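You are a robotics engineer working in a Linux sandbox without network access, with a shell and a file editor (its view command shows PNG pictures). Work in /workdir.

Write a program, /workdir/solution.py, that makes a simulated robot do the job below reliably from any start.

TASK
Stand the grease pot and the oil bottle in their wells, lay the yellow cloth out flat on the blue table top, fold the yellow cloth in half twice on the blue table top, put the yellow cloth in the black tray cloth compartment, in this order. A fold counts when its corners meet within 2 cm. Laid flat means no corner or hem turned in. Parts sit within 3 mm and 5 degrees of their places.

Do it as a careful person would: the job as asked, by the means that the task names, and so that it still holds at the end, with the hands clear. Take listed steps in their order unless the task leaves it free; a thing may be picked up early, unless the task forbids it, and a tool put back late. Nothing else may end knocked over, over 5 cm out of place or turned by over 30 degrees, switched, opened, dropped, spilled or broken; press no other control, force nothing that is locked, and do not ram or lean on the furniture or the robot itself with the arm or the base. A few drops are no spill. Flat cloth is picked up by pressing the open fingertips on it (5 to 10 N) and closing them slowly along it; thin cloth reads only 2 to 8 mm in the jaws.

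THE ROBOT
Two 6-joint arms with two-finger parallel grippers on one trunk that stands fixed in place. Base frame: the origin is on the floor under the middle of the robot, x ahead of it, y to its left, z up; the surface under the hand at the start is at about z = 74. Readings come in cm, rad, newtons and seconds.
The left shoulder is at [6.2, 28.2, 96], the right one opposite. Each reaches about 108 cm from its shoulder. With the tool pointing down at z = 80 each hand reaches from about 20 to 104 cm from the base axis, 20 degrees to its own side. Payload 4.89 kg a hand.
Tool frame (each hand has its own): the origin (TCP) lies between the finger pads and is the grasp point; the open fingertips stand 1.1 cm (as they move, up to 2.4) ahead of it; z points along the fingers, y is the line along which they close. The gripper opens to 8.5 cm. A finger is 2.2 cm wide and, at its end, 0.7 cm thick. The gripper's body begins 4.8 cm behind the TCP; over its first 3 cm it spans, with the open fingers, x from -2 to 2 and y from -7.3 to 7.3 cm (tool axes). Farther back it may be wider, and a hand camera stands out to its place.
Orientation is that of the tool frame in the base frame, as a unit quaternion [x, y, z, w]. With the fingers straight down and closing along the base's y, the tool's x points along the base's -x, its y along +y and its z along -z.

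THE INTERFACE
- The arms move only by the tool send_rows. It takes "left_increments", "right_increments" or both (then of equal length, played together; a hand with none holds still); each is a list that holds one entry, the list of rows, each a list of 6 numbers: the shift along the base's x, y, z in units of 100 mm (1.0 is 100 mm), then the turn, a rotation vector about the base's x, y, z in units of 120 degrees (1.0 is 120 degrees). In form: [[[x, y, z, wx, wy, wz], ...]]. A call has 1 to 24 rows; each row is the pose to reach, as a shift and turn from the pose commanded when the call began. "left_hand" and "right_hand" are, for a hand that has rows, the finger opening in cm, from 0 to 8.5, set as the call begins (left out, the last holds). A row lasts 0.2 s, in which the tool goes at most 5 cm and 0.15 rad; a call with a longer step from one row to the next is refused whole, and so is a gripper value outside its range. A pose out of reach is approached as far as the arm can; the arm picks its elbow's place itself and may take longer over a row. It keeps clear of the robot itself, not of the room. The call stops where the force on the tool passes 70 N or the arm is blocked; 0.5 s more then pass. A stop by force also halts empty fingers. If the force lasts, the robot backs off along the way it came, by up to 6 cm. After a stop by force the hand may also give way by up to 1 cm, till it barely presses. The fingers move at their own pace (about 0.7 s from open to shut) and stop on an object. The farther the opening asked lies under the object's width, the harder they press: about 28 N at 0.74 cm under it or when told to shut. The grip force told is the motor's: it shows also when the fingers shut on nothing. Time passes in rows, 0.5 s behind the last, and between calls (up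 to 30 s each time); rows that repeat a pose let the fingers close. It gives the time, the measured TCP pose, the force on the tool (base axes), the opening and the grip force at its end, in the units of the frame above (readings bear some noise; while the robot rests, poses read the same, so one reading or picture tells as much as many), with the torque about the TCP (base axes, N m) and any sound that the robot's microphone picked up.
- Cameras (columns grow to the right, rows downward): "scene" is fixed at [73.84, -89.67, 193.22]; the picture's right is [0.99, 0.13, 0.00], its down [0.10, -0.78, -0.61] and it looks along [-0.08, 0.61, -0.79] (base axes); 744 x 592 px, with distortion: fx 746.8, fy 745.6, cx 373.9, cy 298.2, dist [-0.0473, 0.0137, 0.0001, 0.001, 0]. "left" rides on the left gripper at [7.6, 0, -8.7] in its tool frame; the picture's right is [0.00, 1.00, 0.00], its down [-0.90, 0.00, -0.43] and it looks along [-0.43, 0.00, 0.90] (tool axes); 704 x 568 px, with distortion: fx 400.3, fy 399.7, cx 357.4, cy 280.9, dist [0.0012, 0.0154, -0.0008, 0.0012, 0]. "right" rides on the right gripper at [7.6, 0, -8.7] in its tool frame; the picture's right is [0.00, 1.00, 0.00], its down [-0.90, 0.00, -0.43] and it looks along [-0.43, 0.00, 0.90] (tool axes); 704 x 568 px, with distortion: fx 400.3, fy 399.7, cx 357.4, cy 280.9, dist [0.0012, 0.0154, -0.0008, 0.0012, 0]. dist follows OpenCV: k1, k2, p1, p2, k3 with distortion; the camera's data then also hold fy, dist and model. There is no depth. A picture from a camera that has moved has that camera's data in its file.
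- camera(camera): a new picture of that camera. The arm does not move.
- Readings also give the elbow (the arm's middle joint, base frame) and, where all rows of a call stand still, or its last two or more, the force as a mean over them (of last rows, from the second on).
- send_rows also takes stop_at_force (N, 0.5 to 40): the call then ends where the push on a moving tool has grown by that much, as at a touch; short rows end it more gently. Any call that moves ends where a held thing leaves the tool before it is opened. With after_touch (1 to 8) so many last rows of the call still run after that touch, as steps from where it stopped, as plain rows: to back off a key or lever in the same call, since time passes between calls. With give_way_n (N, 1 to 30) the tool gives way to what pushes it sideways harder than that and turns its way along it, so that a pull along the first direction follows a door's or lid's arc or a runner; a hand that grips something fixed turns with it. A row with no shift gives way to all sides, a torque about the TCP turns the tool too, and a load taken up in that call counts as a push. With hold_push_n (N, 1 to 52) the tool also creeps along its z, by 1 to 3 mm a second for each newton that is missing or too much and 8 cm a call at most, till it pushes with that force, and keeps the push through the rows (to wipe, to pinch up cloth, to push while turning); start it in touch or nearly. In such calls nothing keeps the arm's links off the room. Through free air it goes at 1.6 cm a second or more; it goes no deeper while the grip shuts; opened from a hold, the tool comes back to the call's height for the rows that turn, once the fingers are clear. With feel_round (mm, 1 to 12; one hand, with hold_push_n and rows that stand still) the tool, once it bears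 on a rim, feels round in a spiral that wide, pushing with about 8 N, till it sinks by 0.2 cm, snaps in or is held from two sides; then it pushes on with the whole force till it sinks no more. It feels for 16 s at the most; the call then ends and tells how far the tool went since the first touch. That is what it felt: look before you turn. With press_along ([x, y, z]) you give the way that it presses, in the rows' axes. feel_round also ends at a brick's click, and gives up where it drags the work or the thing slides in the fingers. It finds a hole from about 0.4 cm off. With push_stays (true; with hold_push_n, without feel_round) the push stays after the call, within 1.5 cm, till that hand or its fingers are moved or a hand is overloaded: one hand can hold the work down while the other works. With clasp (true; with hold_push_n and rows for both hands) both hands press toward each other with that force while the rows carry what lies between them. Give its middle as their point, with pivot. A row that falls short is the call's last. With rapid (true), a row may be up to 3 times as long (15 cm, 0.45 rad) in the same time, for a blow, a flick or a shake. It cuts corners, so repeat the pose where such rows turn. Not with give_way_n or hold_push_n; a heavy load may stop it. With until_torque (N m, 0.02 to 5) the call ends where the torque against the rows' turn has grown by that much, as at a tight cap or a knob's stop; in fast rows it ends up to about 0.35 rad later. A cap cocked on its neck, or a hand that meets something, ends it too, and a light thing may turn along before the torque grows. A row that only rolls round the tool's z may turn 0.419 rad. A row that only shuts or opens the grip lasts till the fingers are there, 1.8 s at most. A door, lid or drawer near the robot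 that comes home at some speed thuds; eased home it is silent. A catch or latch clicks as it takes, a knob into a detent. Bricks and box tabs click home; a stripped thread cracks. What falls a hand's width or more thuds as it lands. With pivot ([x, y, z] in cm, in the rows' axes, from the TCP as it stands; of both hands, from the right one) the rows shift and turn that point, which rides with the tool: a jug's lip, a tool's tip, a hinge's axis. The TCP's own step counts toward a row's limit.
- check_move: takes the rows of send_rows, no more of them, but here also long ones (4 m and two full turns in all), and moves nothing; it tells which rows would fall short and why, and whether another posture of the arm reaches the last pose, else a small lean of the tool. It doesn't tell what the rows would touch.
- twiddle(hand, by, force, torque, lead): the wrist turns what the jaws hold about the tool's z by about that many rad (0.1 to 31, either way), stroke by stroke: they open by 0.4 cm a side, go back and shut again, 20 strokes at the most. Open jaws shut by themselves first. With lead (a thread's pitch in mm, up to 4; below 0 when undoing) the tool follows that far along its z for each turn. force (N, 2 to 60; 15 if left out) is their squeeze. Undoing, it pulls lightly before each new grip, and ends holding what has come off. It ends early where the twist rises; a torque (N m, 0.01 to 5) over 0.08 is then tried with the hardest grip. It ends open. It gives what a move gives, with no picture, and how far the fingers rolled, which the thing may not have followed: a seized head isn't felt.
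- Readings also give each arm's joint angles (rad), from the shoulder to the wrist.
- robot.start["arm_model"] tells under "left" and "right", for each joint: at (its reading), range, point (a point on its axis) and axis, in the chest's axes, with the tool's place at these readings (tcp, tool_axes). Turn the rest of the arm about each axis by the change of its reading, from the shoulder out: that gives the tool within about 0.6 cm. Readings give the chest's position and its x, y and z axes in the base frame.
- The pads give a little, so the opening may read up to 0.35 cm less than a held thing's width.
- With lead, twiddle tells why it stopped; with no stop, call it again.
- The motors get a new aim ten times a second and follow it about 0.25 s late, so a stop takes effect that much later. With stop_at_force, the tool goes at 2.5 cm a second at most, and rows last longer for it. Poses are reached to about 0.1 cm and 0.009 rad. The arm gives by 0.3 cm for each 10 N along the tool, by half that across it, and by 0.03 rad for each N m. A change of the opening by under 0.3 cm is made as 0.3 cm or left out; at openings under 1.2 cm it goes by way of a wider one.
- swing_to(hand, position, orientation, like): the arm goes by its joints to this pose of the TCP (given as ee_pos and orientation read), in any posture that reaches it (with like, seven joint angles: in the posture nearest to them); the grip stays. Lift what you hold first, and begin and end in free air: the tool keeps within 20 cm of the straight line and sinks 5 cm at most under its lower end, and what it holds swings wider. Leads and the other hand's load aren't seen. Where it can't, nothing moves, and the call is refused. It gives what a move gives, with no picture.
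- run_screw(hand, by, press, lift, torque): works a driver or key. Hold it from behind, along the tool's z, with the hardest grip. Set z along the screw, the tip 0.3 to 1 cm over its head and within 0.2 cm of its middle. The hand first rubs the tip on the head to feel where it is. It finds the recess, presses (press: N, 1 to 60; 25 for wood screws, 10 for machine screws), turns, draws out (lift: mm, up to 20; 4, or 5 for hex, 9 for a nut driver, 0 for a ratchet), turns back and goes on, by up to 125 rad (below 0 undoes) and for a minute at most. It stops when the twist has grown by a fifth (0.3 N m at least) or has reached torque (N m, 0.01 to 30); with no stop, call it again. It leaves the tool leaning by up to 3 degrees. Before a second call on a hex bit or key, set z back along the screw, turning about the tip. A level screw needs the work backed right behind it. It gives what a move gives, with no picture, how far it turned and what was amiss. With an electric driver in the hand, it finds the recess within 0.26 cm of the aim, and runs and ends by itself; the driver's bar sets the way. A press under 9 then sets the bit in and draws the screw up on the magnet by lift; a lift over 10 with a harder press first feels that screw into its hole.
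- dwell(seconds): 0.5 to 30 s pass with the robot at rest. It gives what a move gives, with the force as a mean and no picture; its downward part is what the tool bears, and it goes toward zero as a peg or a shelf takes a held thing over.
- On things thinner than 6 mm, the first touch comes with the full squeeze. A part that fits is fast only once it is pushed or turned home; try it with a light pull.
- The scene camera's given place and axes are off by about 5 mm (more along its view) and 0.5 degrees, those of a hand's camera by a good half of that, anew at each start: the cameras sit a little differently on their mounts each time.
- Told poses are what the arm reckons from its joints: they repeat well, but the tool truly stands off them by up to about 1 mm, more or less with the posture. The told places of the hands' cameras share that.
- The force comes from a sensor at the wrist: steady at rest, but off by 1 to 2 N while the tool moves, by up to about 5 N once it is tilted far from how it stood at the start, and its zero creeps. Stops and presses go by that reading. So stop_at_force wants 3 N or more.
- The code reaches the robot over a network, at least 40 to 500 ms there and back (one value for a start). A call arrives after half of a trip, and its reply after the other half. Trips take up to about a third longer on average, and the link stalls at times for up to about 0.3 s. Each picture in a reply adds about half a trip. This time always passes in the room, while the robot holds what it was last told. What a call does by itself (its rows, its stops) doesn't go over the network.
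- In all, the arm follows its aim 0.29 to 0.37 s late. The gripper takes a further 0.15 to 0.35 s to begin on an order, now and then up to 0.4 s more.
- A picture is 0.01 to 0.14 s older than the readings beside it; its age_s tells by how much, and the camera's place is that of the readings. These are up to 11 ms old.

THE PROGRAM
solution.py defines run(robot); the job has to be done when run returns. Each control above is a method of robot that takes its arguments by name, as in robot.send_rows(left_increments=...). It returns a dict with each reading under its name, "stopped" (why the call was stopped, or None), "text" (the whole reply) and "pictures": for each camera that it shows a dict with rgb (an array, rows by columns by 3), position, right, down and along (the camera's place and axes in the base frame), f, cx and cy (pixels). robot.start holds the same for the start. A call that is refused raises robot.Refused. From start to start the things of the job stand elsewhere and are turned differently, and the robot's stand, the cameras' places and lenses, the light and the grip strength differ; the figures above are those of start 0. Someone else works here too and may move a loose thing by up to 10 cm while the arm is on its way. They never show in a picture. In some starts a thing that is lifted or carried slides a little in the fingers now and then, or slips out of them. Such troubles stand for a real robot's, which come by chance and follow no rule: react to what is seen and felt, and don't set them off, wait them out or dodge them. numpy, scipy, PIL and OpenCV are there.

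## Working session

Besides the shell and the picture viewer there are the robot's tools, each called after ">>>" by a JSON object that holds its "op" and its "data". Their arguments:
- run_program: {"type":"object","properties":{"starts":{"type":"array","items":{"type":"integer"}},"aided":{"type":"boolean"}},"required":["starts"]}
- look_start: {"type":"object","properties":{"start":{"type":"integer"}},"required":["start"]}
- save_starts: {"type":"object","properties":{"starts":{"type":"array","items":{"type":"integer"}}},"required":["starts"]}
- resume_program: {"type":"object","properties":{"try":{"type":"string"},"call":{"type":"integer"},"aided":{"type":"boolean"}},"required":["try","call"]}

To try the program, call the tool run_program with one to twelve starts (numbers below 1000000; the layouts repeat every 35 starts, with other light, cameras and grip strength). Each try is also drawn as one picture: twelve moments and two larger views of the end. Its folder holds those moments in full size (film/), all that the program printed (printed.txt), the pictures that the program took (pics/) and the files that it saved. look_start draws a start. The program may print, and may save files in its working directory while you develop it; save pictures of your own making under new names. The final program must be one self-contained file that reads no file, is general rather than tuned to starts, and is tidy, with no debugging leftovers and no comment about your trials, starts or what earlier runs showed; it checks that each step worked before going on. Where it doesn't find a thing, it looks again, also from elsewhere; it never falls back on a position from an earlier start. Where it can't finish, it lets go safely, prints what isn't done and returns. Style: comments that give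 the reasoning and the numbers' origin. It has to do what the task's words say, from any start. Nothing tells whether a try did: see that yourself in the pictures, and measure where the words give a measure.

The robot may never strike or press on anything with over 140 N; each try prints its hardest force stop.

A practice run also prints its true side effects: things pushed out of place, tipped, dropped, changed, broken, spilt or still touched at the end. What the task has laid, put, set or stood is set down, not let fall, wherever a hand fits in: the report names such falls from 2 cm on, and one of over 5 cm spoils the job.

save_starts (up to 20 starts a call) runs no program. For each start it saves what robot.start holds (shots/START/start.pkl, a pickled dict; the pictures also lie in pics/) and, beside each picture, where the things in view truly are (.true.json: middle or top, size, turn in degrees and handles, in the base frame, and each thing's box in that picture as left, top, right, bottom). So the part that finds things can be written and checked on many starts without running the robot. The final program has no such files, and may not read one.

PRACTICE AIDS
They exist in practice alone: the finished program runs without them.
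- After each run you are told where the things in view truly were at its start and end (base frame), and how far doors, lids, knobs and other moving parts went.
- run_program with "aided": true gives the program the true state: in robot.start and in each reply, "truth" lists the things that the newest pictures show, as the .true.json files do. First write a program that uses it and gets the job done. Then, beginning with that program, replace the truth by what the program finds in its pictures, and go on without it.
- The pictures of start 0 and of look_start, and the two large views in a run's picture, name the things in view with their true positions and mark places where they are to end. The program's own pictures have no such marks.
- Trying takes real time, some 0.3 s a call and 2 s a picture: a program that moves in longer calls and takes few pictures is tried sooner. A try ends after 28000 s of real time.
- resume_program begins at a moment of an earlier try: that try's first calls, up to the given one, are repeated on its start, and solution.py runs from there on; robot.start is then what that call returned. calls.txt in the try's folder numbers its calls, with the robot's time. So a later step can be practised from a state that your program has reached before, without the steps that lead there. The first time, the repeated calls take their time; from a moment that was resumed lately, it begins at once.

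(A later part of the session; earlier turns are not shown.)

>>> {"op": "run_program", "data": {"starts": [700,701,703,705,706,710,711,712,716,724,725,733], "aided": true}}

```text
start 700: the program ran to its end; ended at 1271 s after 617 calls; force stops 0; side effects: none; picture: runs/052_start700/film.png
truly, at the start (base frame, cm): grease pot middle [77.4, 27.9, 76.7], turned -50.0 degrees; oil bottle middle [69.3, 19.3, 78.2], turned 151.0 degrees; yellow cloth middle [59.3, -0.4, 76.1], its own corners [[68.7, -2.6, 74.4], [59.7, 1.5, 74.1], [52.6, 11.4, 75.2], [59.2, -12.0, 74.1]], 30% lying open; blue table top top [64.8, -1.3, 74.0], turned 90.0 degrees; black tray cloth compartment top [52.0, 22.2, 74.4], turned 90.0 degrees; black tray middle [48.8, 22.2, 75.5], turned -90.0 degrees; red tape gun middle [50.2, 54.4, 76.9], turned 10.0 degrees
truly, at the end (base frame, cm): grease pot middle [37.7, 24.0, 77.1], turned -55.0 degrees; oil bottle middle [37.6, 18.2, 78.6], turned 171.0 degrees; yellow cloth middle [53.7, -16.3, 74.7], its own corners [[46.3, -23.1, 74.2], [47.1, -22.7, 74.4], [46.5, -25.2, 74.7], [46.1, -19.2, 75.6]], 25% lying open; blue table top top [64.8, -1.3, 74.0], turned 90.0 degrees; black tray cloth compartment top [52.0, 22.2, 74.4], turned 90.0 degrees; red tape gun middle [50.2, 54.4, 76.9], turned 10.0 degrees; copper choke middle [59.5, -48.5, 75.8], turned -90.0 degrees

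start 701: the program ran to its end; ended at 432 s after 222 calls; force stops 2, the hardest at 70 N; side effects: kit cloth is still touched; picture: runs/052_start701/film.png
truly, at the start (base frame, cm): grease pot middle [65.4, 21.1, 76.7], turned 43.0 degrees; oil bottle middle [62.7, 14.0, 78.2], turned -33.0 degrees; yellow cloth middle [46.7, -20.1, 76.3], its own corners [[54.6, -27.6, 74.1], [48.2, -17.4, 74.1], [51.0, -11.0, 74.1], [36.1, -27.6, 74.1]], 24% lying open; blue table top top [54.8, -11.3, 74.0], turned 90.0 degrees; black tray cloth compartment top [42.0, 12.2, 74.4], turned 90.0 degrees; thumb nut middle [64.0, -58.5, 76.3], turned -90.0 degrees; copper choke middle [56.5, -58.5, 75.8], turned -90.0 degrees; copper choke middle [49.5, -58.5, 75.8], turned -90.0 degrees; red tape gun middle [40.2, 44.4, 76.9], turned 10.0 degrees; thumb nut middle [64.0, -64.5, 76.3], turned -90.0 degrees; label feeder middle [61.9, 62.0, 77.7], turned -90.0 degrees; motor parts board middle [57.0, -68.0, 75.3], turned -90.0 degrees; black tray middle [38.8, 12.2, 75.5], turned -90.0 degrees
truly, at the end (base frame, cm): grease pot middle [27.6, 14.0, 77.1], turned 47.0 degrees; yellow cloth middle [46.6, -19.9, 75.1], its own corners [[56.6, -28.1, 74.1], [47.6, -18.5, 74.1], [50.8, -8.7, 74.1], [33.6, -29.3, 74.1]], 32% lying open; blue table top top [54.8, -11.3, 74.0], turned 90.0 degrees; black tray cloth compartment top [41.9, 12.2, 74.4], turned 90.0 degrees; black tray middle [38.7, 12.2, 75.5], turned -90.0 degrees; copper choke middle [49.5, -58.5, 75.8], turned -90.0 degrees; copper choke middle [56.5, -58.5, 75.8], turned -90.0 degrees; brush clip middle [49.5, -64.7, 75.5], turned -90.0 degrees; thumb nut middle [64.0, -58.5, 76.3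], turned -90.0 degrees; motor brush middle [56.5, -64.7, 75.7], turned -90.0 degrees; motor parts board middle [57.0, -68.0, 75.3], turned -90.0 degrees; motor bearing middle [49.5, -71.0, 75.3], turned -90.0 degrees; thumb nut middle [64.0, -64.5, 76.3], turned -90.0 degrees
truly, parts that move: brown carton right wall turns from 90 (shut) to 0 (open) degrees: 2 at the start, 2 to 2 on the way, 2 at the end; brown carton back wall turns from 90 (shut) to 0 (open) degrees: 178 at the start, 178 to 178 on the way, 178 at the end; brown carton right bottom flap turns from 90 (shut) to 0 (open) degrees: -0 at the start, -0 to -0 on the way, -0 at the end; brown carton back bottom flap turns from 90 (shut) to 0 (open) degrees: 0 at the start, 0 to 0 on the way, 0 at the end; brown carton back top flap turns from 90 (shut) to 0 (open) degrees: 0 at the start, 0 to 0 on the way, 0 at the end; brown carton right top flap turns from 90 (shut) to 0 (open) degrees: -0 at the start, -0 to -0 on the way, -0 at the end
EXC cloth does not come to lie flat")
<run_path>.Trouble: the cloth does not come to lie flat

start 703: the program ran to its end; ended at 586 s after 320 calls; force stops 0; side effects: none; picture: runs/052_start703/film.png
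truly, at the start (base frame, cm): grease pot middle [82.9, 14.1, 76.7], turned 87.0 degrees; oil bottle middle [78.2, 3.1, 78.2], turned -61.0 degrees; yellow cloth middle [59.3, -8.5, 76.2], its own corners [[68.5, -11.3, 74.5], [59.0, -7.9, 74.1], [52.9, 1.4, 76.3], [59.2, -20.3, 74.1]], 27% lying open; blue table top top [69.8, -11.3, 74.0], turned 90.0 degrees; black tray cloth compartment top [57.0, 12.2, 74.4], turned 90.0 degrees; red tape gun middle [55.2, 44.4, 76.9], turned 10.0 degrees; black tray middle [53.8, 12.2, 75.5], turned -90.0 degrees; order label middle [74.3, 62.0, 81.5], turned -90.0 degrees; label feeder middle [76.9, 62.0, 77.7], turned -90.0 degrees; brown carton right top flap middle [60.3, 65.0, 74.5], turned to -0.0 degrees (shut 90.0, open 0.0); copper choke middle [64.5, -58.5, 75.8], turned -90.0 degrees; brown carton back top flap middle [60.7, 68.0, 75.1], turned to 0.0 degrees (shut 90.0, open 0.0); brown carton right wall middle [51.8, 65.0, 74.5], turned to 2.0 degrees (shut 90.0, open 0.0)
truly, at the end (base frame, cm): grease pot middle [42.6, 13.9, 77.1], turned 83.0 degrees; oil bottle middle [42.6, 8.2, 78.6], turned -66.0 degrees; yellow cloth middle [59.0, -20.6, 74.2], its own corners [[43.9, -35.8, 75.4], [72.3, -34.5, 74.1], [74.2, -5.3, 75.1], [44.7, -4.9, 75.7]], 98% lying open; blue table top top [69.8, -11.3, 74.0], turned 90.0 degrees; black tray cloth compartment top [57.0, 12.2, 74.4], turned 90.0 degrees; black tray middle [53.7, 12.2, 75.5], turned -90.0 degrees; copper choke middle [64.5, -58.5, 75.8], turned -90.0 degrees; brush clip middle [64.5, -64.7, 75.5], turned -90.0 degrees; copper choke middle [71.5, -58.5, 75.8], turned -90.0 degrees; thumb nut middle [79.0, -58.5, 76.3], turned -90.0 degrees
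truly, parts that move: brown carton right top flap turns from 90 (shut) to 0 (open) degrees: -0 at the start, -0 to -0 on the way, -0 at the end; brown carton back top flap turns from 90 (shut) to 0 (open) degrees: 0 at the start, 0 to 0 on the way, 0 at the end; brown carton right wall turns from 90 (shut) to 0 (open) degrees: 2 at the start, 2 to 2 on the way, 2 at the end; brown carton right bottom flap turns from 90 (shut) to 0 (open) degrees: -0 at the start, -0 to -0 on the way, -0 at the end; brown carton back bottom flap turns from 90 (shut) to 0 (open) degrees: 0 at the start, 0 to 0 on the way, 0 at the end
EXC cloth does not come to lie flat")
<run_path>.Trouble: the cloth does not come to lie flat

start 705: the program ran to its end; ended at 720 s after 424 calls; force stops 0; side effects: none; picture: runs/052_start705/film.png
truly, at the start (base frame, cm): grease pot middle [95.0, 15.4, 76.7], turned 84.0 degrees; oil bottle middle [85.5, 17.2, 78.2], turned 25.0 degrees; yellow cloth middle [66.2, -10.7, 76.1], its own corners [[75.9, -11.7, 74.6], [66.2, -9.1, 74.1], [66.3, -3.9, 75.5], [64.4, -23.3, 74.1]], 26% lying open; blue table top top [74.8, -11.3, 74.0], turned 90.0 degrees; black tray cloth compartment top [62.0, 12.2, 74.4], turned 90.0 degrees; black tray middle [58.8, 12.2, 75.5], turned -90.0 degrees; red tape gun middle [60.2, 44.4, 76.9], turned 10.0 degrees; copper choke middle [69.5, -58.5, 75.8], turned -90.0 degrees; copper choke middle [76.5, -58.5, 75.8], turned -90.0 degrees
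truly, at the end (base frame, cm): grease pot middle [47.6, 14.0, 77.1], turned 146.0 degrees; oil bottle middle [47.6, 8.2, 78.6], turned 32.0 degrees; yellow cloth middle [51.7, -21.1, 74.3], its own corners [[45.5, -37.2, 74.1], [43.4, -5.8, 74.7], [43.2, -6.2, 75.0], [46.0, -36.2, 74.3]], 50% lying open; blue table top top [74.8, -11.3, 74.0], turned 90.0 degrees; black tray cloth compartment top [62.0, 12.2, 74.4], turned 90.0 degrees
truly, parts that move: brown carton right bottom flap turns from 90 (shut) to 0 (open) degrees: -0 at the start, -0 to -0 on the way, -0 at the end; brown carton back bottom flap turns from 90 (shut) to 0 (open) degrees: 0 at the start, 0 to 0 on the way, 0 at the end

start 706: the program ran to its end; ended at 457 s after 229 calls; force stops 0; side effects: none; picture: runs/052_start706/film.png
truly, at the start (base frame, cm): grease pot middle [68.5, 34.6, 76.7], turned -163.0 degrees; oil bottle middle [62.9, 15.2, 78.2], turned -131.0 degrees; yellow cloth middle [54.5, -0.6, 76.3], its own corners [[62.7, -4.2, 74.4], [55.3, 0.9, 74.1], [57.4, 8.7, 75.5], [47.2, -11.5, 74.1]], 24% lying open; blue table top top [59.8, 3.7, 74.0], turned 90.0 degrees; red tape gun middle [45.2, 59.4, 76.9], turned 10.0 degrees; order label middle [64.3, 77.0, 81.5], turned -90.0 degrees; label feeder middle [66.9, 77.0, 77.7], turned -90.0 degrees; black tray middle [43.8, 27.2, 75.5], turned -90.0 degrees; brown carton right top flap middle [50.3, 80.0, 74.5], turned to -0.0 degrees (shut 90.0, open 0.0); brown carton back top flap middle [50.7, 83.0, 75.1], turned to 0.0 degrees (shut 90.0, open 0.0); copper choke middle [54.5, -43.5, 75.8], turned -90.0 degrees; copper choke middle [61.5, -43.5, 75.8], turned -90.0 degrees
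truly, at the end (base frame, cm): grease pot middle [32.4, 29.0, 77.1], turned -169.0 degrees; oil bottle middle [49.7, 33.5, 75.9], turned 37.0 degrees; yellow cloth middle [54.5, -0.6, 76.3], its own corners [[62.7, -4.2, 74.4], [55.3, 0.9, 74.1], [57.4, 8.7, 75.5], [47.2, -11.5, 74.1]], 24% lying open; black tray cloth compartment top [46.8, 27.2, 74.4], turned 90.0 degrees; black tray middle [43.6, 27.2, 75.5], turned -90.0 degrees; red tape gun middle [45.2, 59.4, 76.9], turned 10.0 degrees; brush clip middle [54.5, -49.7, 75.5], turned -90.0 degrees; motor bearing middle [54.5, -56.0, 75.3], turned -90.0 degrees; copper choke middle [54.5, -43.5, 75.8], turned -90.0 degrees; motor bearing middle [54.5, -62.0, 75.3], turned -90.0 degrees
truly, parts that move: brown carton right top flap turns from 90 (shut) to 0 (open) degrees: -0 at the start, -0 to -0 on the way, -0 at the end; brown carton back top flap turns from 90 (shut) to 0 (open) degrees: 0 at the start, 0 to 0 on the way, 0 at the end
EXC  does not go into its well")
<run_path>.Trouble: the oil bottle does not go into its well

start 710: the program ran to its end; ended at 727 s after 403 calls; force stops 0; side effects: none; picture: runs/052_start710/film.png
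truly, at the start (base frame, cm): grease pot middle [66.4, -3.7, 76.7], turned 57.0 degrees; oil bottle middle [73.3, 15.5, 78.2], turned -170.0 degrees; yellow cloth middle [47.8, -12.5, 76.0], its own corners [[57.4, -13.3, 74.1], [47.0, -11.1, 74.1], [47.1, -6.6, 75.3], [45.8, -24.9, 74.1]], 25% lying open; blue table top top [54.8, -6.3, 74.0], turned 90.0 degrees; black tray cloth compartment top [42.0, 17.2, 74.4], turned 90.0 degrees; thumb nut middle [64.0, -53.5, 76.3], turned -90.0 degrees; copper choke middle [56.5, -53.5, 75.8], turned -90.0 degrees; black tray middle [38.8, 17.2, 75.5], turned -90.0 degrees; copper choke middle [49.5, -53.5, 75.8], turned -90.0 degrees; thumb nut middle [64.0, -59.5, 76.3], turned -90.0 degrees; motor brush middle [56.5, -59.7, 75.7], turned -90.0 degrees; brush clip middle [49.5, -59.7, 75.5], turned -90.0 degrees; red tape gun middle [40.2, 49.4, 76.9], turned 10.0 degrees; motor parts board middle [57.0, -63.0, 75.3], turned -90.0 degrees; bearing cap middle [63.8, -65.5, 75.6], turned -90.0 degrees; motor bearing middle [49.5, -66.0, 75.3], turned -90.0 degrees
truly, at the end (base frame, cm): grease pot middle [27.7, 19.1, 77.1], turned 57.0 degrees; oil bottle middle [27.8, 13.2, 78.6], turned -173.0 degrees; yellow cloth middle [41.9, 17.9, 74.9], its own corners [[34.5, 11.1, 75.1], [34.5, 10.3, 75.0], [34.8, 10.4, 75.1], [35.0, 10.3, 75.1]], 26% lying open; blue table top top [54.8, -6.3, 74.0], turned 90.0 degrees; black tray cloth compartment top [42.2, 17.4, 74.4], turned 91.0 degrees; black tray middle [38.9, 17.4, 75.5], turned -89.0 degrees; red tape gun middle [40.2, 49.4, 76.9], turned 10.0 degrees; copper choke middle [49.5, -53.5, 75.8], turned -90.0 degrees; brush clip middle [49.5, -59.7, 75.5], turned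 -90.0 degrees; motor bearing middle [49.5, -66.0, 75.3], turned -90.0 degrees; copper choke middle [56.5, -53.5, 75.8], turned -90.0 degrees; motor brush middle [56.5, -59.7, 75.7], turned -90.0 degrees
truly, parts that move: brown carton right wall turns from 90 (shut) to 0 (open) degrees: 2 at the start, 2 to 2 on the way, 2 at the end; brown carton right bottom flap turns from 90 (shut) to 0 (open) degrees: -0 at the start, -0 to -0 on the way, -0 at the end; brown carton back wall turns from 90 (shut) to 0 (open) degrees: 178 at the start, 178 to 178 on the way, 178 at the end

start 711: the program ran to its end; ended at 80 s after 52 calls; force stops 0; side effects: none; picture: runs/052_start711/film.png
truly, at the start (base frame, cm): grease pot middle [67.3, 18.1, 76.7], turned 108.0 degrees; oil bottle middle [72.5, 3.3, 78.2], turned 86.0 degrees; yellow cloth middle [48.1, -2.5, 76.3], its own corners [[56.7, -6.7, 74.3], [48.3, -1.7, 74.1], [49.0, 3.0, 75.7], [45.9, -14.2, 74.1]], 24% lying open; blue table top top [59.8, -6.3, 74.0], turned 90.0 degrees; black tray middle [43.8, 17.2, 75.5], turned -90.0 degrees; red tape gun middle [45.2, 49.4, 76.9], turned 10.0 degrees
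truly, at the end (base frame, cm): grease pot middle [32.7, 19.1, 77.1], turned 112.0 degrees; oil bottle middle [72.5, 3.3, 78.2], turned 86.0 degrees; yellow cloth middle [48.1, -2.5, 76.3], its own corners [[56.7, -6.7, 74.3], [48.3, -1.7, 74.1], [49.0, 3.0, 75.7], [45.9, -14.2, 74.1]], 24% lying open; blue table top top [59.8, -6.3, 74.0], turned 90.0 degrees; black tray cloth compartment top [47.0, 17.2, 74.4], turned 90.0 degrees; black tray middle [43.8, 17.2, 75.5], turned -90.0 degrees; copper choke middle [54.5, -53.5, 75.8], turned -90.0 degrees; brush clip middle [54.5, -59.7, 75.5], turned -90.0 degrees
truly, parts that move: brown carton right bottom flap turns from 90 (shut) to 0 (open) degrees: -0 at the start, -0 to -0 on the way, -0 at the end; brown carton right wall turns from 90 (shut) to 0 (open) degrees: 2 at the start, 2 to 2 on the way, 2 at the end; brown carton back bottom flap turns from 90 (shut) to 0 (open) degrees: 0 at the start, 0 to 0 on the way, 0 at the end
EXC els are not to be made out")
<run_path>.Trouble: the tray's labels are not to be made out

start 712: the program ran to its end; ended at 373 s after 195 calls; force stops 0; side effects: kit cloth on the floor; picture: runs/052_start712/film.png
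truly, at the start (base frame, cm): grease pot middle [90.8, 20.4, 76.7], turned 110.0 degrees; oil bottle middle [85.9, 14.0, 78.2], turned 37.0 degrees; yellow cloth middle [67.2, -6.3, 76.2], its own corners [[75.8, -10.6, 74.6], [67.9, -4.8, 74.1], [66.8, 4.8, 74.1], [61.2, -16.2, 74.1]], 26% lying open; blue table top top [69.8, -6.3, 74.0], turned 90.0 degrees; black tray cloth compartment top [57.0, 17.2, 74.4], turned 90.0 degrees; black tray middle [53.8, 17.2, 75.5], turned -90.0 degrees; red tape gun middle [55.2, 49.4, 76.9], turned 10.0 degrees; copper choke middle [64.5, -53.5, 75.8], turned -90.0 degrees; copper choke middle [71.5, -53.5, 75.8], turned -90.0 degrees; thumb nut middle [79.0, -53.5, 76.3], turned -90.0 degrees
truly, at the end (base frame, cm): grease pot middle [42.7, 19.0, 77.1], turned 106.0 degrees; oil bottle middle [42.8, 13.2, 78.6], turned 41.0 degrees; yellow cloth middle [37.2, -58.4, 1.3], its own corners [[34.5, -56.9, 0.1], [38.2, -45.0, 0.6], [44.6, -63.0, 0.6], [38.3, -77.5, 0.2]], 44% lying open; blue table top top [69.8, -6.3, 74.0], turned 90.0 degrees; black tray cloth compartment top [57.1, 17.2, 74.4], turned 90.0 degrees
truly, parts that move: brown carton right bottom flap turns from 90 (shut) to 0 (open) degrees: -0 at the start, -0 to -0 on the way, -0 at the end
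EXC cloth is not to be seen in full")
<run_path>.Trouble: the cloth is not to be seen in full

start 716: the program ran to its end; ended at 706 s after 340 calls; force stops 0; side effects: none; picture: runs/052_start716/film.png
truly, at the start (base frame, cm): grease pot middle [88.2, 22.9, 76.7], turned -77.0 degrees; oil bottle middle [97.0, 11.4, 78.2], turned -163.0 degrees; yellow cloth middle [72.2, -10.3, 76.4], its own corners [[79.6, -14.5, 74.8], [72.0, -9.8, 74.1], [73.3, -4.4, 74.7], [67.9, -22.1, 74.1]], 25% lying open; blue table top top [79.8, -6.3, 74.0], turned 90.0 degrees; black tray cloth compartment top [67.0, 17.2, 74.4], turned 90.0 degrees; black tray middle [63.8, 17.2, 75.5], turned -90.0 degrees; red tape gun middle [65.2, 49.4, 76.9], turned 10.0 degrees; copper choke middle [74.5, -53.5, 75.8], turned -90.0 degrees; copper choke middle [81.5, -53.5, 75.8], turned -90.0 degrees; brush clip middle [74.5, -59.7, 75.5], turned -90.0 degrees; thumb nut middle [89.0, -53.5, 76.3], turned -90.0 degrees; motor brush middle [81.5, -59.7, 75.7], turned -90.0 degrees
truly, at the end (base frame, cm): grease pot middle [52.8, 19.2, 77.1], turned -168.0 degrees; oil bottle middle [52.9, 13.4, 78.6], turned 145.0 degrees; yellow cloth middle [66.9, 17.8, 75.0], its own corners [[59.7, 10.4, 75.7], [59.8, 10.4, 75.9], [59.0, 10.0, 75.1], [60.2, 10.0, 75.1]], 26% lying open; blue table top top [79.8, -6.3, 74.0], turned 90.0 degrees; black tray cloth compartment top [67.2, 17.6, 74.4], turned 91.0 degrees; black tray middle [63.9, 17.6, 75.5], turned -89.0 degrees; red tape gun middle [65.2, 49.4, 76.9], turned 10.0 degrees

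start 724: the program ran to its end; ended at 440 s after 245 calls; force stops 0; side effects: none; picture: runs/052_start724/film.png
truly, at the start (base frame, cm): grease pot middle [84.0, 0.8, 76.7], turned -2.0 degrees; oil bottle middle [82.9, -14.8, 78.2], turned 90.0 degrees; yellow cloth middle [63.5, -35.8, 76.2], its own corners [[70.8, -41.0, 74.3], [63.4, -35.2, 74.1], [66.4, -31.0, 76.7], [58.2, -46.9, 74.1]], 25% lying open; blue table top top [74.8, -31.3, 74.0], turned 90.0 degrees; black tray cloth compartment top [62.1, -7.8, 74.4], turned 90.0 degrees; red tape gun middle [60.2, 24.4, 76.9], turned 10.0 degrees; black tray middle [58.8, -7.8, 75.5], turned -90.0 degrees
truly, at the end (base frame, cm): grease pot middle [47.7, -6.0, 77.1], turned 2.0 degrees; oil bottle middle [47.7, -11.8, 78.6], turned 94.0 degrees; yellow cloth middle [62.4, -41.4, 74.2], its own corners [[77.5, -57.0, 74.1], [77.0, -25.3, 74.1], [46.3, -26.2, 74.5], [47.1, -57.1, 74.1]], 98% lying open; blue table top top [74.8, -31.3, 74.0], turned 90.0 degrees; black tray cloth compartment top [62.1, -7.7, 74.4], turned 90.0 degrees; brown carton back bottom flap middle [47.9, 48.0, 75.1], turned to 0.0 degrees (shut 90.0, open 0.0); brown carton right bottom flap middle [48.3, 45.0, 74.5], turned to -0.0 degrees (shut 90.0, open 0.0); brown carton left bottom flap middle [48.3, 67.0, 74.8], turned to 0.0 degrees (shut 90.0, open 0.0); brown carton back wall middle [56.8, 48.0, 75.1], turned to 178.0 degrees (shut 90.0, open 0.0)
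truly, parts that move: brown carton back bottom flap turns from 90 (shut) to 0 (open) degrees: 0 at the start, 0 to 0 on the way, 0 at the end; brown carton right bottom flap turns from 90 (shut) to 0 (open) degrees: -0 at the start, -0 to -0 on the way, -0 at the end; brown carton left bottom flap turns from 90 (shut) to 0 (open) degrees: 0 at the start, 0 to 0 on the way, 0 at the end; brown carton front bottom flap turns from 90 (shut) to 0 (open) degrees: 0 at the start, 0 to 0 on the way, 0 at the end; brown carton back wall turns from 90 (shut) to 0 (open) degrees: 178 at the start, 178 to 178 on the way, 178 at the end
EXC                ^^^^^^^^^^^^^
AttributeError: 'NoneType' object has no attribute 'outline'

start 725: the program ran to its end; ended at 99 s after 69 calls; force stops 0; side effects: none; picture: runs/052_start725/film.png
truly, at the start (base frame, cm): grease pot middle [70.3, -22.7, 76.7], turned -179.0 degrees; oil bottle middle [68.0, 1.1, 78.2], turned -7.0 degrees; yellow cloth middle [45.7, -32.2, 76.1], its own corners [[56.3, -33.5, 74.1], [44.7, -30.7, 74.1], [42.1, -21.6, 74.9], [45.5, -44.5, 74.1]], 26% lying open; blue table top top [54.8, -31.3, 74.0], turned 90.0 degrees; black tray cloth compartment top [42.1, -7.8, 74.4], turned 90.0 degrees; black tray middle [38.8, -7.8, 75.5], turned -90.0 degrees; copper choke middle [49.5, -78.5, 75.8], turned -90.0 degrees; copper choke middle [56.5, -78.5, 75.8], turned -90.0 degrees; red tape gun middle [40.2, 24.4, 76.9], turned 10.0 degrees; thumb nut middle [64.0, -78.5, 76.3], turned -90.0 degrees
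truly, at the end (base frame, cm): grease pot middle [70.3, -22.7, 76.7], turned -179.0 degrees; oil bottle middle [68.0, 1.1, 78.2], turned -7.0 degrees; yellow cloth middle [45.7, -32.2, 76.1], its own corners [[56.3, -33.5, 74.1], [44.7, -30.7, 74.1], [42.1, -21.6, 74.9], [45.5, -44.5, 74.1]], 26% lying open; black tray cloth compartment top [42.1, -7.8, 74.4], turned 90.0 degrees; black tray middle [38.8, -7.8, 75.5], turned -90.0 degrees; red tape gun middle [40.2, 24.4, 76.9], turned 10.0 degrees; brown carton back wall middle [36.8, 48.0, 75.1], turned to 178.0 degrees (shut 90.0, open 0.0); brown carton back bottom flap middle [27.9, 48.0, 75.1], turned to 0.0 degrees (shut 90.0, open 0.0); brown carton right wall middle [36.8, 45.0, 74.5], turned to 2.0 degrees (shut 90.0, open 0.0); brown carton back top flap middle [45.7, 48.0, 75.1], turned to 0.0 degrees (shut 90.0, open 0.0); brown carton right bottom flap middle [28.3, 45.0, 74.5], turned to -0.0 degrees (shut 90.0, open 0.0); order label middle [59.3, 42.0, 81.5], turned -90.0 degrees; brown carton front bottom flap middle [27.9, 64.0, 74.2], turned to 0.0 degrees (shut 90.0, open 0.0)
truly, parts that move: brown carton back wall turns from 90 (shut) to 0 (open) degrees: 178 at the start, 178 to 178 on the way, 178 at the end; brown carton back bottom flap turns from 90 (shut) to 0 (open) degrees: 0 at the start, 0 to 0 on the way, 0 at the end; brown carton right wall turns from 90 (shut) to 0 (open) degrees: 2 at the start, 2 to 2 on the way, 2 at the end; brown carton back top flap turns from 90 (shut) to 0 (open) degrees: 0 at the start, 0 to 0 on the way, 0 at the end; brown carton right bottom flap turns from 90 (shut) to 0 (open) degrees: -0 at the start, -0 to -0 on the way, -0 at the end; brown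 carton left wall turns from 90 (shut) to 0 (open) degrees: 2 at the start, 2 to 2 on the way, 2 at the end; brown carton front bottom flap turns from 90 (shut) to 0 (open) degrees: 0 at the start, 0 to 0 on the way, 0 at the end; brown carton left bottom flap turns from 90 (shut) to 0 (open) degrees: 0 at the start, 0 to 0 on the way, 0 at the end
EXC els are not to be made out")
<run_path>.Trouble: the tray's labels are not to be made out

start 733: the program ran to its end; ended at 111 s after 60 calls; force stops 0; side effects: none; picture: runs/052_start733/film.png
truly, at the start (base frame, cm): grease pot middle [92.5, 10.7, 76.7], turned -43.0 degrees; oil bottle middle [92.2, 21.5, 78.2], turned 82.0 degrees; yellow cloth middle [67.7, 2.1, 76.1], its own corners [[76.9, 1.8, 74.2], [66.9, 3.4, 74.1], [64.4, 12.5, 74.1], [66.8, -10.4, 74.1]], 26% lying open; blue table top top [79.8, 3.7, 74.0], turned 90.0 degrees; black tray cloth compartment top [67.0, 27.2, 74.4], turned 90.0 degrees; red tape gun middle [65.2, 59.4, 76.9], turned 10.0 degrees; black tray middle [63.8, 27.2, 75.5], turned -90.0 degrees
truly, at the end (base frame, cm): grease pot middle [96.5, 7.8, 76.1], turned -118.0 degrees; oil bottle middle [92.2, 21.5, 78.2], turned 82.0 degrees; yellow cloth middle [67.7, 2.1, 76.1], its own corners [[76.9, 1.8, 74.2], [66.9, 3.4, 74.1], [64.4, 12.5, 74.1], [66.8, -10.4, 74.1]], 26% lying open; blue table top top [79.8, 3.7, 74.0], turned 90.0 degrees; black tray cloth compartment top [67.0, 27.2, 74.4], turned 90.0 degrees
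EXC e blue top")
<run_path>.Trouble: the grease pot is not to be seen upright on the blue top
```

```bash
cd /workdir; ls runs | tail -15; ls dev tools; wc -l dev/*.py
```

```text
049_start807
050_start807
051_start807
052_start700
052_start701
052_start703
052_start705
052_start706
052_start710
052_start711
052_start712
052_start716
052_start724
052_start725
052_start733
dev:
a_core.py
b_vision.py
c_bench.py
d_parts.py
dbg.py
e1.py
e10.py
e11.py
e12.py
e13.py
e14.py
e15.py
e16.py
e17.py
e18.py
e19.py
e2.py
e20.py
e3.py
e4.py
e5.py
e6.py
e7.py
e8.py
e9.py
e_cloth.py
explib.py
f_fold.py
old_e_cloth_029.txt
old_e_cloth_040.txt
old_f_fold_029.txt
old_f_fold_046.txt
r1.py
r10.py
r11.py
r12.py
r2.py
r3.py
r4.py
r5.py
r6.py
r7.py
r8.py
r9.py
t_all.py
t_flat.py
t_parts.py
x2.py
x_common.py
x_more.py
x_new.py
x_vis.py

tools:
dig.sh
grid.py
mock.py
mont.py
off.py
pk.py
rows.py
seq.py
st.py
   250 dev/a_core.py
   127 dev/b_vision.py
   198 dev/c_bench.py
   201 dev/d_parts.py
    76 dev/dbg.py
    32 dev/e1.py
    38 dev/e10.py
    37 dev/e11.py
    43 dev/e12.py
    47 dev/e13.py
    22 dev/e14.py
    10 dev/e15.py
    53 dev/e16.py
    11 dev/e17.py
    19 dev/e18.py
    65 dev/e19.py
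    29 dev/e2.py
    10 dev/e20.py
    15 dev/e3.py
    25 dev/e4.py
    15 dev/e5.py
    49 dev/e6.py
    98 dev/e7.py
    42 dev/e8.py
    59 dev/e9.py
   402 dev/e_cloth.py
    74 dev/explib.py
   202 dev/f_fold.py
     5 dev/r1.py
    20 dev/r10.py
     6 dev/r11.py
     5 dev/r12.py
    35 dev/r2.py
    21 dev/r3.py
    24 dev/r4.py
    14 dev/r5.py
    24 dev/r6.py
    18 dev/r7.py
    21 dev/r8.py
    23 dev/r9.py
    17 dev/t_all.py
    10 dev/t_flat.py
     8 dev/t_parts.py
    46 dev/x2.py
   212 dev/x_common.py
    62 dev/x_more.py
    63 dev/x_new.py
    19 dev/x_vis.py
  2902 total
```

```bash
cd /workdir; cat dev/a_core.py
```

```text
import itertools
from typing import NamedTuple

import cv2
import numpy as np
from scipy.optimize import least_squares
from scipy.spatial.transform import Rotation

HANDS = ("left", "right")
SIDE = {"left": 1.0, "right": -1.0}
UP = np.array([0.0, 0.0, 1.0])


class Trouble(Exception):
    """A step cannot be finished; the message says why."""


# ---------------------------------------------------------------------------
# Geometry. Lengths are in cm and angles in rad, in the base frame.
# A hand's pose is [x, y, z, yaw, lean x, lean y]: the place of the shut
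# fingertips, the turn about the vertical, and the way in which the fingers
# lean off the vertical, times the angle. At yaw 0 the jaws close along y and
# the hand's camera is on the robot's side of the fingers.
# ---------------------------------------------------------------------------

TIP = 2.45  # shut fingertips ahead of the TCP (robot data; a touch reads the same)
FINGERS_DOWN = np.diag([-1.0, 1.0, -1.0])


def unit(v):
    return np.asarray(v, float) / max(np.linalg.norm(v), 1e-9)


def dist(a, b):
    return float(np.linalg.norm(np.subtract(a, b)))


def heading(v):
    return float(np.arctan2(v[1], v[0]))


def towards(angle):
    return np.array([np.cos(angle), np.sin(angle)])


def left_of(v):
    return np.array([-v[1], v[0]])


def wrap(angle, period=2 * np.pi):
    return (angle + period / 2) % period - period / 2


def pose(xy, z, yaw=0.0, lean=(0.0, 0.0)):
    return np.array([xy[0], xy[1], z, yaw, lean[0], lean[1]], float)


def raised(p, by):
    return p + [0, 0, by, 0, 0, 0]


def axes_of(p):
    """The tool's axes at pose p, as columns."""
    lean = cv2.Rodrigues(np.array([p[5], -p[4], 0.0]))[0]
    return lean @ cv2.Rodrigues(UP * p[3])[0] @ FINGERS_DOWN


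def tcp_of(p):
    return p[:3] - TIP * axes_of(p)[:, 2]


def between(a, b, count):
    """count poses from a (left out) to b."""
    return [a + (b - a) * k / count for k in range(1, count + 1)]


# ---------------------------------------------------------------------------
# The arms' shape, to choose poses that are in reach and clear of each other,
# the table and the wall. The lengths are those of robot.start["arm_model"].
# ---------------------------------------------------------------------------

ARM_FOOT = np.array([6.0, 42.0, 96.0])  # left arm's first axis, at shoulder height
SHOULDER_IN, WRIST_IN = 13.8, 13.3      # offsets out of the arm's plane
UPPER_ARM, FOREARM, WRIST_LINK, WRIST_TO_TCP = 42.5, 39.2, 10.0, 24.2
LONGEST = 80.0     # of 81.7 stretched out; beyond it the elbow has to race
ROLL_LIMIT = 2.9   # the last joint ends at 3.05


class Arm:
    """One arm's posture (elbow up, as it starts) with its hand at pose p."""

    def __init__(self, hand, p):
        side, tool = SIDE[hand], axes_of(p)
        foot = ARM_FOOT * [1, side, 1]
        tcp = p[:3] - TIP * tool[:, 2]
        wrist = tcp - WRIST_TO_TCP * tool[:, 2]
        span = max(dist(wrist[:2], foot[:2]), WRIST_IN + 1)
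        self.bearing = heading(wrist - foot) + side * np.arcsin(WRIST_IN / span)
        ahead = np.append(towards(self.bearing), 0)
        across = np.append(left_of(ahead), 0)
        link = unit(np.cross(tool[:, 2], across))
        inner = wrist - WRIST_LINK * link
        outer = inner + side * WRIST_IN * across
        self.stretch = dist(outer, foot)
        cosine = (UPPER_ARM**2 + self.stretch**2 - FOREARM**2) / (2 * UPPER_ARM * self.stretch)
        rise = np.arctan2(outer[2] - foot[2], (outer - foot) @ ahead) + np.arccos(np.clip(cosine, -1, 1))
        elbow = foot + UPPER_ARM * (np.cos(rise) * ahead + np.sin(rise) * UP)
        inwards = -side * SHOULDER_IN * across
        self.fits = 22 < self.stretch <= LONGEST and abs(p[3] - self.bearing) < ROLL_LIMIT

        def on_tool(x, y, z):
            return tcp + tool @ [x, y, z]

        # Rods (from, to, radius); the joints' housings overhang by about 2 cm.
        self.rods = [
            (foot + inwards, elbow + inwards, 6.5),
            (elbow, outer, 5.0),
            (outer + 2 * side * across, inner, 5.0),
            (inner - 2 * link, wrist, 5.0),
            (wrist - 2 * tool[:, 2], on_tool(0, 0, -10), 4.5),
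            (on_tool(0, 0, -11), on_tool(7.6, 0, -9.7), 2.8),  # camera
            (on_tool(0, -5, -6), on_tool(0, 5, -6), 2.3),      # knuckles
        ]

    def balls(self):
        """The rods as rows of (x, y, z, radius)."""
        rows = []
        for a, b, radius in self.rods:
            along = np.linspace(0, 1, int(dist(a, b) / 4) + 2)[:, None]
            rows.append(np.column_stack([a + along * (b - a), np.full(len(along), radius)]))
        return np.vstack(rows)


def fingers_at(p, gap):
    """The two fingers as rows of (x, y, z, radius); they thicken towards the knuckles."""
    tool = axes_of(p)
    return np.array([[*(p[:3] + tool @ [0, side * (gap / 2 + out), -back]), radius]
                     for side in (-1, 1) for out, back, radius in ((0.1, 1.2, 1.1), (0.3, 3, 1.2), (1.2, 5, 1.7))])


def clearance(left, right):
    """The least gap between the two arms at these poses."""
    a, b = Arm("left", left).balls(), Arm("right", right).balls()
    gaps = np.linalg.norm(a[:, None, :3] - b[None, :, :3], axis=2) - a[:, None, 3] - b[None, :, 3]
    return float(gaps.min())


def within_reach(hand, p, along=None, most=1.0):
    """p, leaning outwards by as little as brings it into reach.

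    A lean pulls the wrist back towards the shoulder. With along (a unit
    vector), the fingers lean only along that line.
    """
    outwards = unit(p[:2] - ARM_FOOT[:2] * [1, SIDE[hand]])
    way = outwards if along is None else along * np.sign(along @ outwards)
    for angle in np.arange(0, most + 0.01, 0.04):
        leaning = p + np.r_[0, 0, 0, 0, angle * way]
        if Arm(hand, leaning).stretch <= LONGEST - 0.5:
            break
    return leaning


# ---------------------------------------------------------------------------
# Moving and feeling
# ---------------------------------------------------------------------------

ROW_TURN = 0.13  # rad in a row, of the 0.15 allowed
OPEN = 8.5


class Body:
    """The robot's controls, in terms of poses."""

    def __init__(self, robot):
        self.robot = robot
        self.readings = robot.start

    def at(self, hand):
        tool = Rotation.from_quat(self.readings[hand + "_orientation"]).as_matrix()
        fingers = tool[:, 2]
        lean = unit(fingers[:2]) * np.arccos(np.clip(-fingers[2], -1, 1))
        upright = cv2.Rodrigues(np.array([-lean[1], lean[0], 0.0]))[0] @ tool
        tip = np.array(self.readings[hand + "_ee_pos"]) + TIP * fingers
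        p = pose(tip, tip[2], heading(-upright[:, 0]), lean)
        bearing = Arm(hand, p).bearing
        p[3] = bearing + wrap(p[3] - bearing)  # the side on which the last joint stands
        return p

    def gap(self, hand):
        return self.readings[hand + "_finger_gap"]

    def squeeze(self, hand):
        return self.readings[hand + "_grasp_force"]

    def force(self, hand):
        return np.array(self.readings[hand + "_contact_force"])

    def send(self, rows, jaws=None, **options):
        for hand, hand_rows in rows.items():
            options[hand + "_increments"] = [hand_rows]
            if jaws and hand in jaws:
                options[hand + "_hand"] = float(np.clip(jaws[hand], 0, OPEN))
        self.readings = self.robot.send_rows(**options)

    def stay(self, hands, rows=1, jaws=None, **options):
        self.send({hand: [[0.0] * 6] * rows for hand in hands}, jaws, **options)

    def set_jaws(self, jaws):
        self.stay(list(jaws), 1, jaws)

    def follow(self, paths, speed=4.5, jaws=None, **options):
        """Takes each hand through its poses (equally many for both), at speed cm a row.

        Tells whether the hands arrived without a stop.
        """
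        paths = {hand: np.array([self.at(hand), *poses]) for hand, poses in paths.items()}
        costs = []
        for path in paths.values():
            steps = np.diff(path, axis=0)
            turns = np.linalg.norm(steps[:, 3:], axis=1)
            shifts = np.linalg.norm(steps[:, :3], axis=1) + TIP * np.linalg.norm(steps[:, 4:], axis=1)
            costs.append(np.maximum(shifts / speed, turns / ROW_TURN))
        marks = np.r_[0, np.cumsum(np.max(costs, axis=0) + 1e-6)]
        count = int(np.ceil(marks[-1]))
        samples = np.linspace(0, marks[-1], count + 1)[1:]
        for part in np.array_split(samples, int(np.ceil(count / 24))):
            rows, goals = {}, {}
            for hand, path in paths.items():
                now = self.at(hand)
                poses = np.column_stack([np.interp(part, marks, column) for column in path.T])
                rows[hand] = [self.row(now, p) for p in poses]
                goals[hand] = poses[-1]
            self.send(rows, jaws, **options)
            short = any(dist(self.at(hand)[:3], goal[:3]) > 1.0 or abs(self.at(hand)[3] - goal[3]) > 0.1
                        for hand, goal in goals.items())
            if self.readings["stopped"] or short:
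                return False
        return True

    def move(self, goals, speed=4.5, jaws=None, **options):
        return self.follow({hand: [p] for hand, p in goals.items()}, speed, jaws, **options)

    @staticmethod
    def row(start, goal):
        """A row of send_rows: its units are 10 cm and 120 degrees."""
        turn = Rotation.from_matrix(axes_of(goal) @ axes_of(start).T).as_rotvec()
        return [*map(float, (tcp_of(goal) - tcp_of(start)) / 10), *map(float, turn / np.radians(120))]

    def picture(self, camera):
        return self.robot.camera(camera=camera)["pictures"][camera]
```

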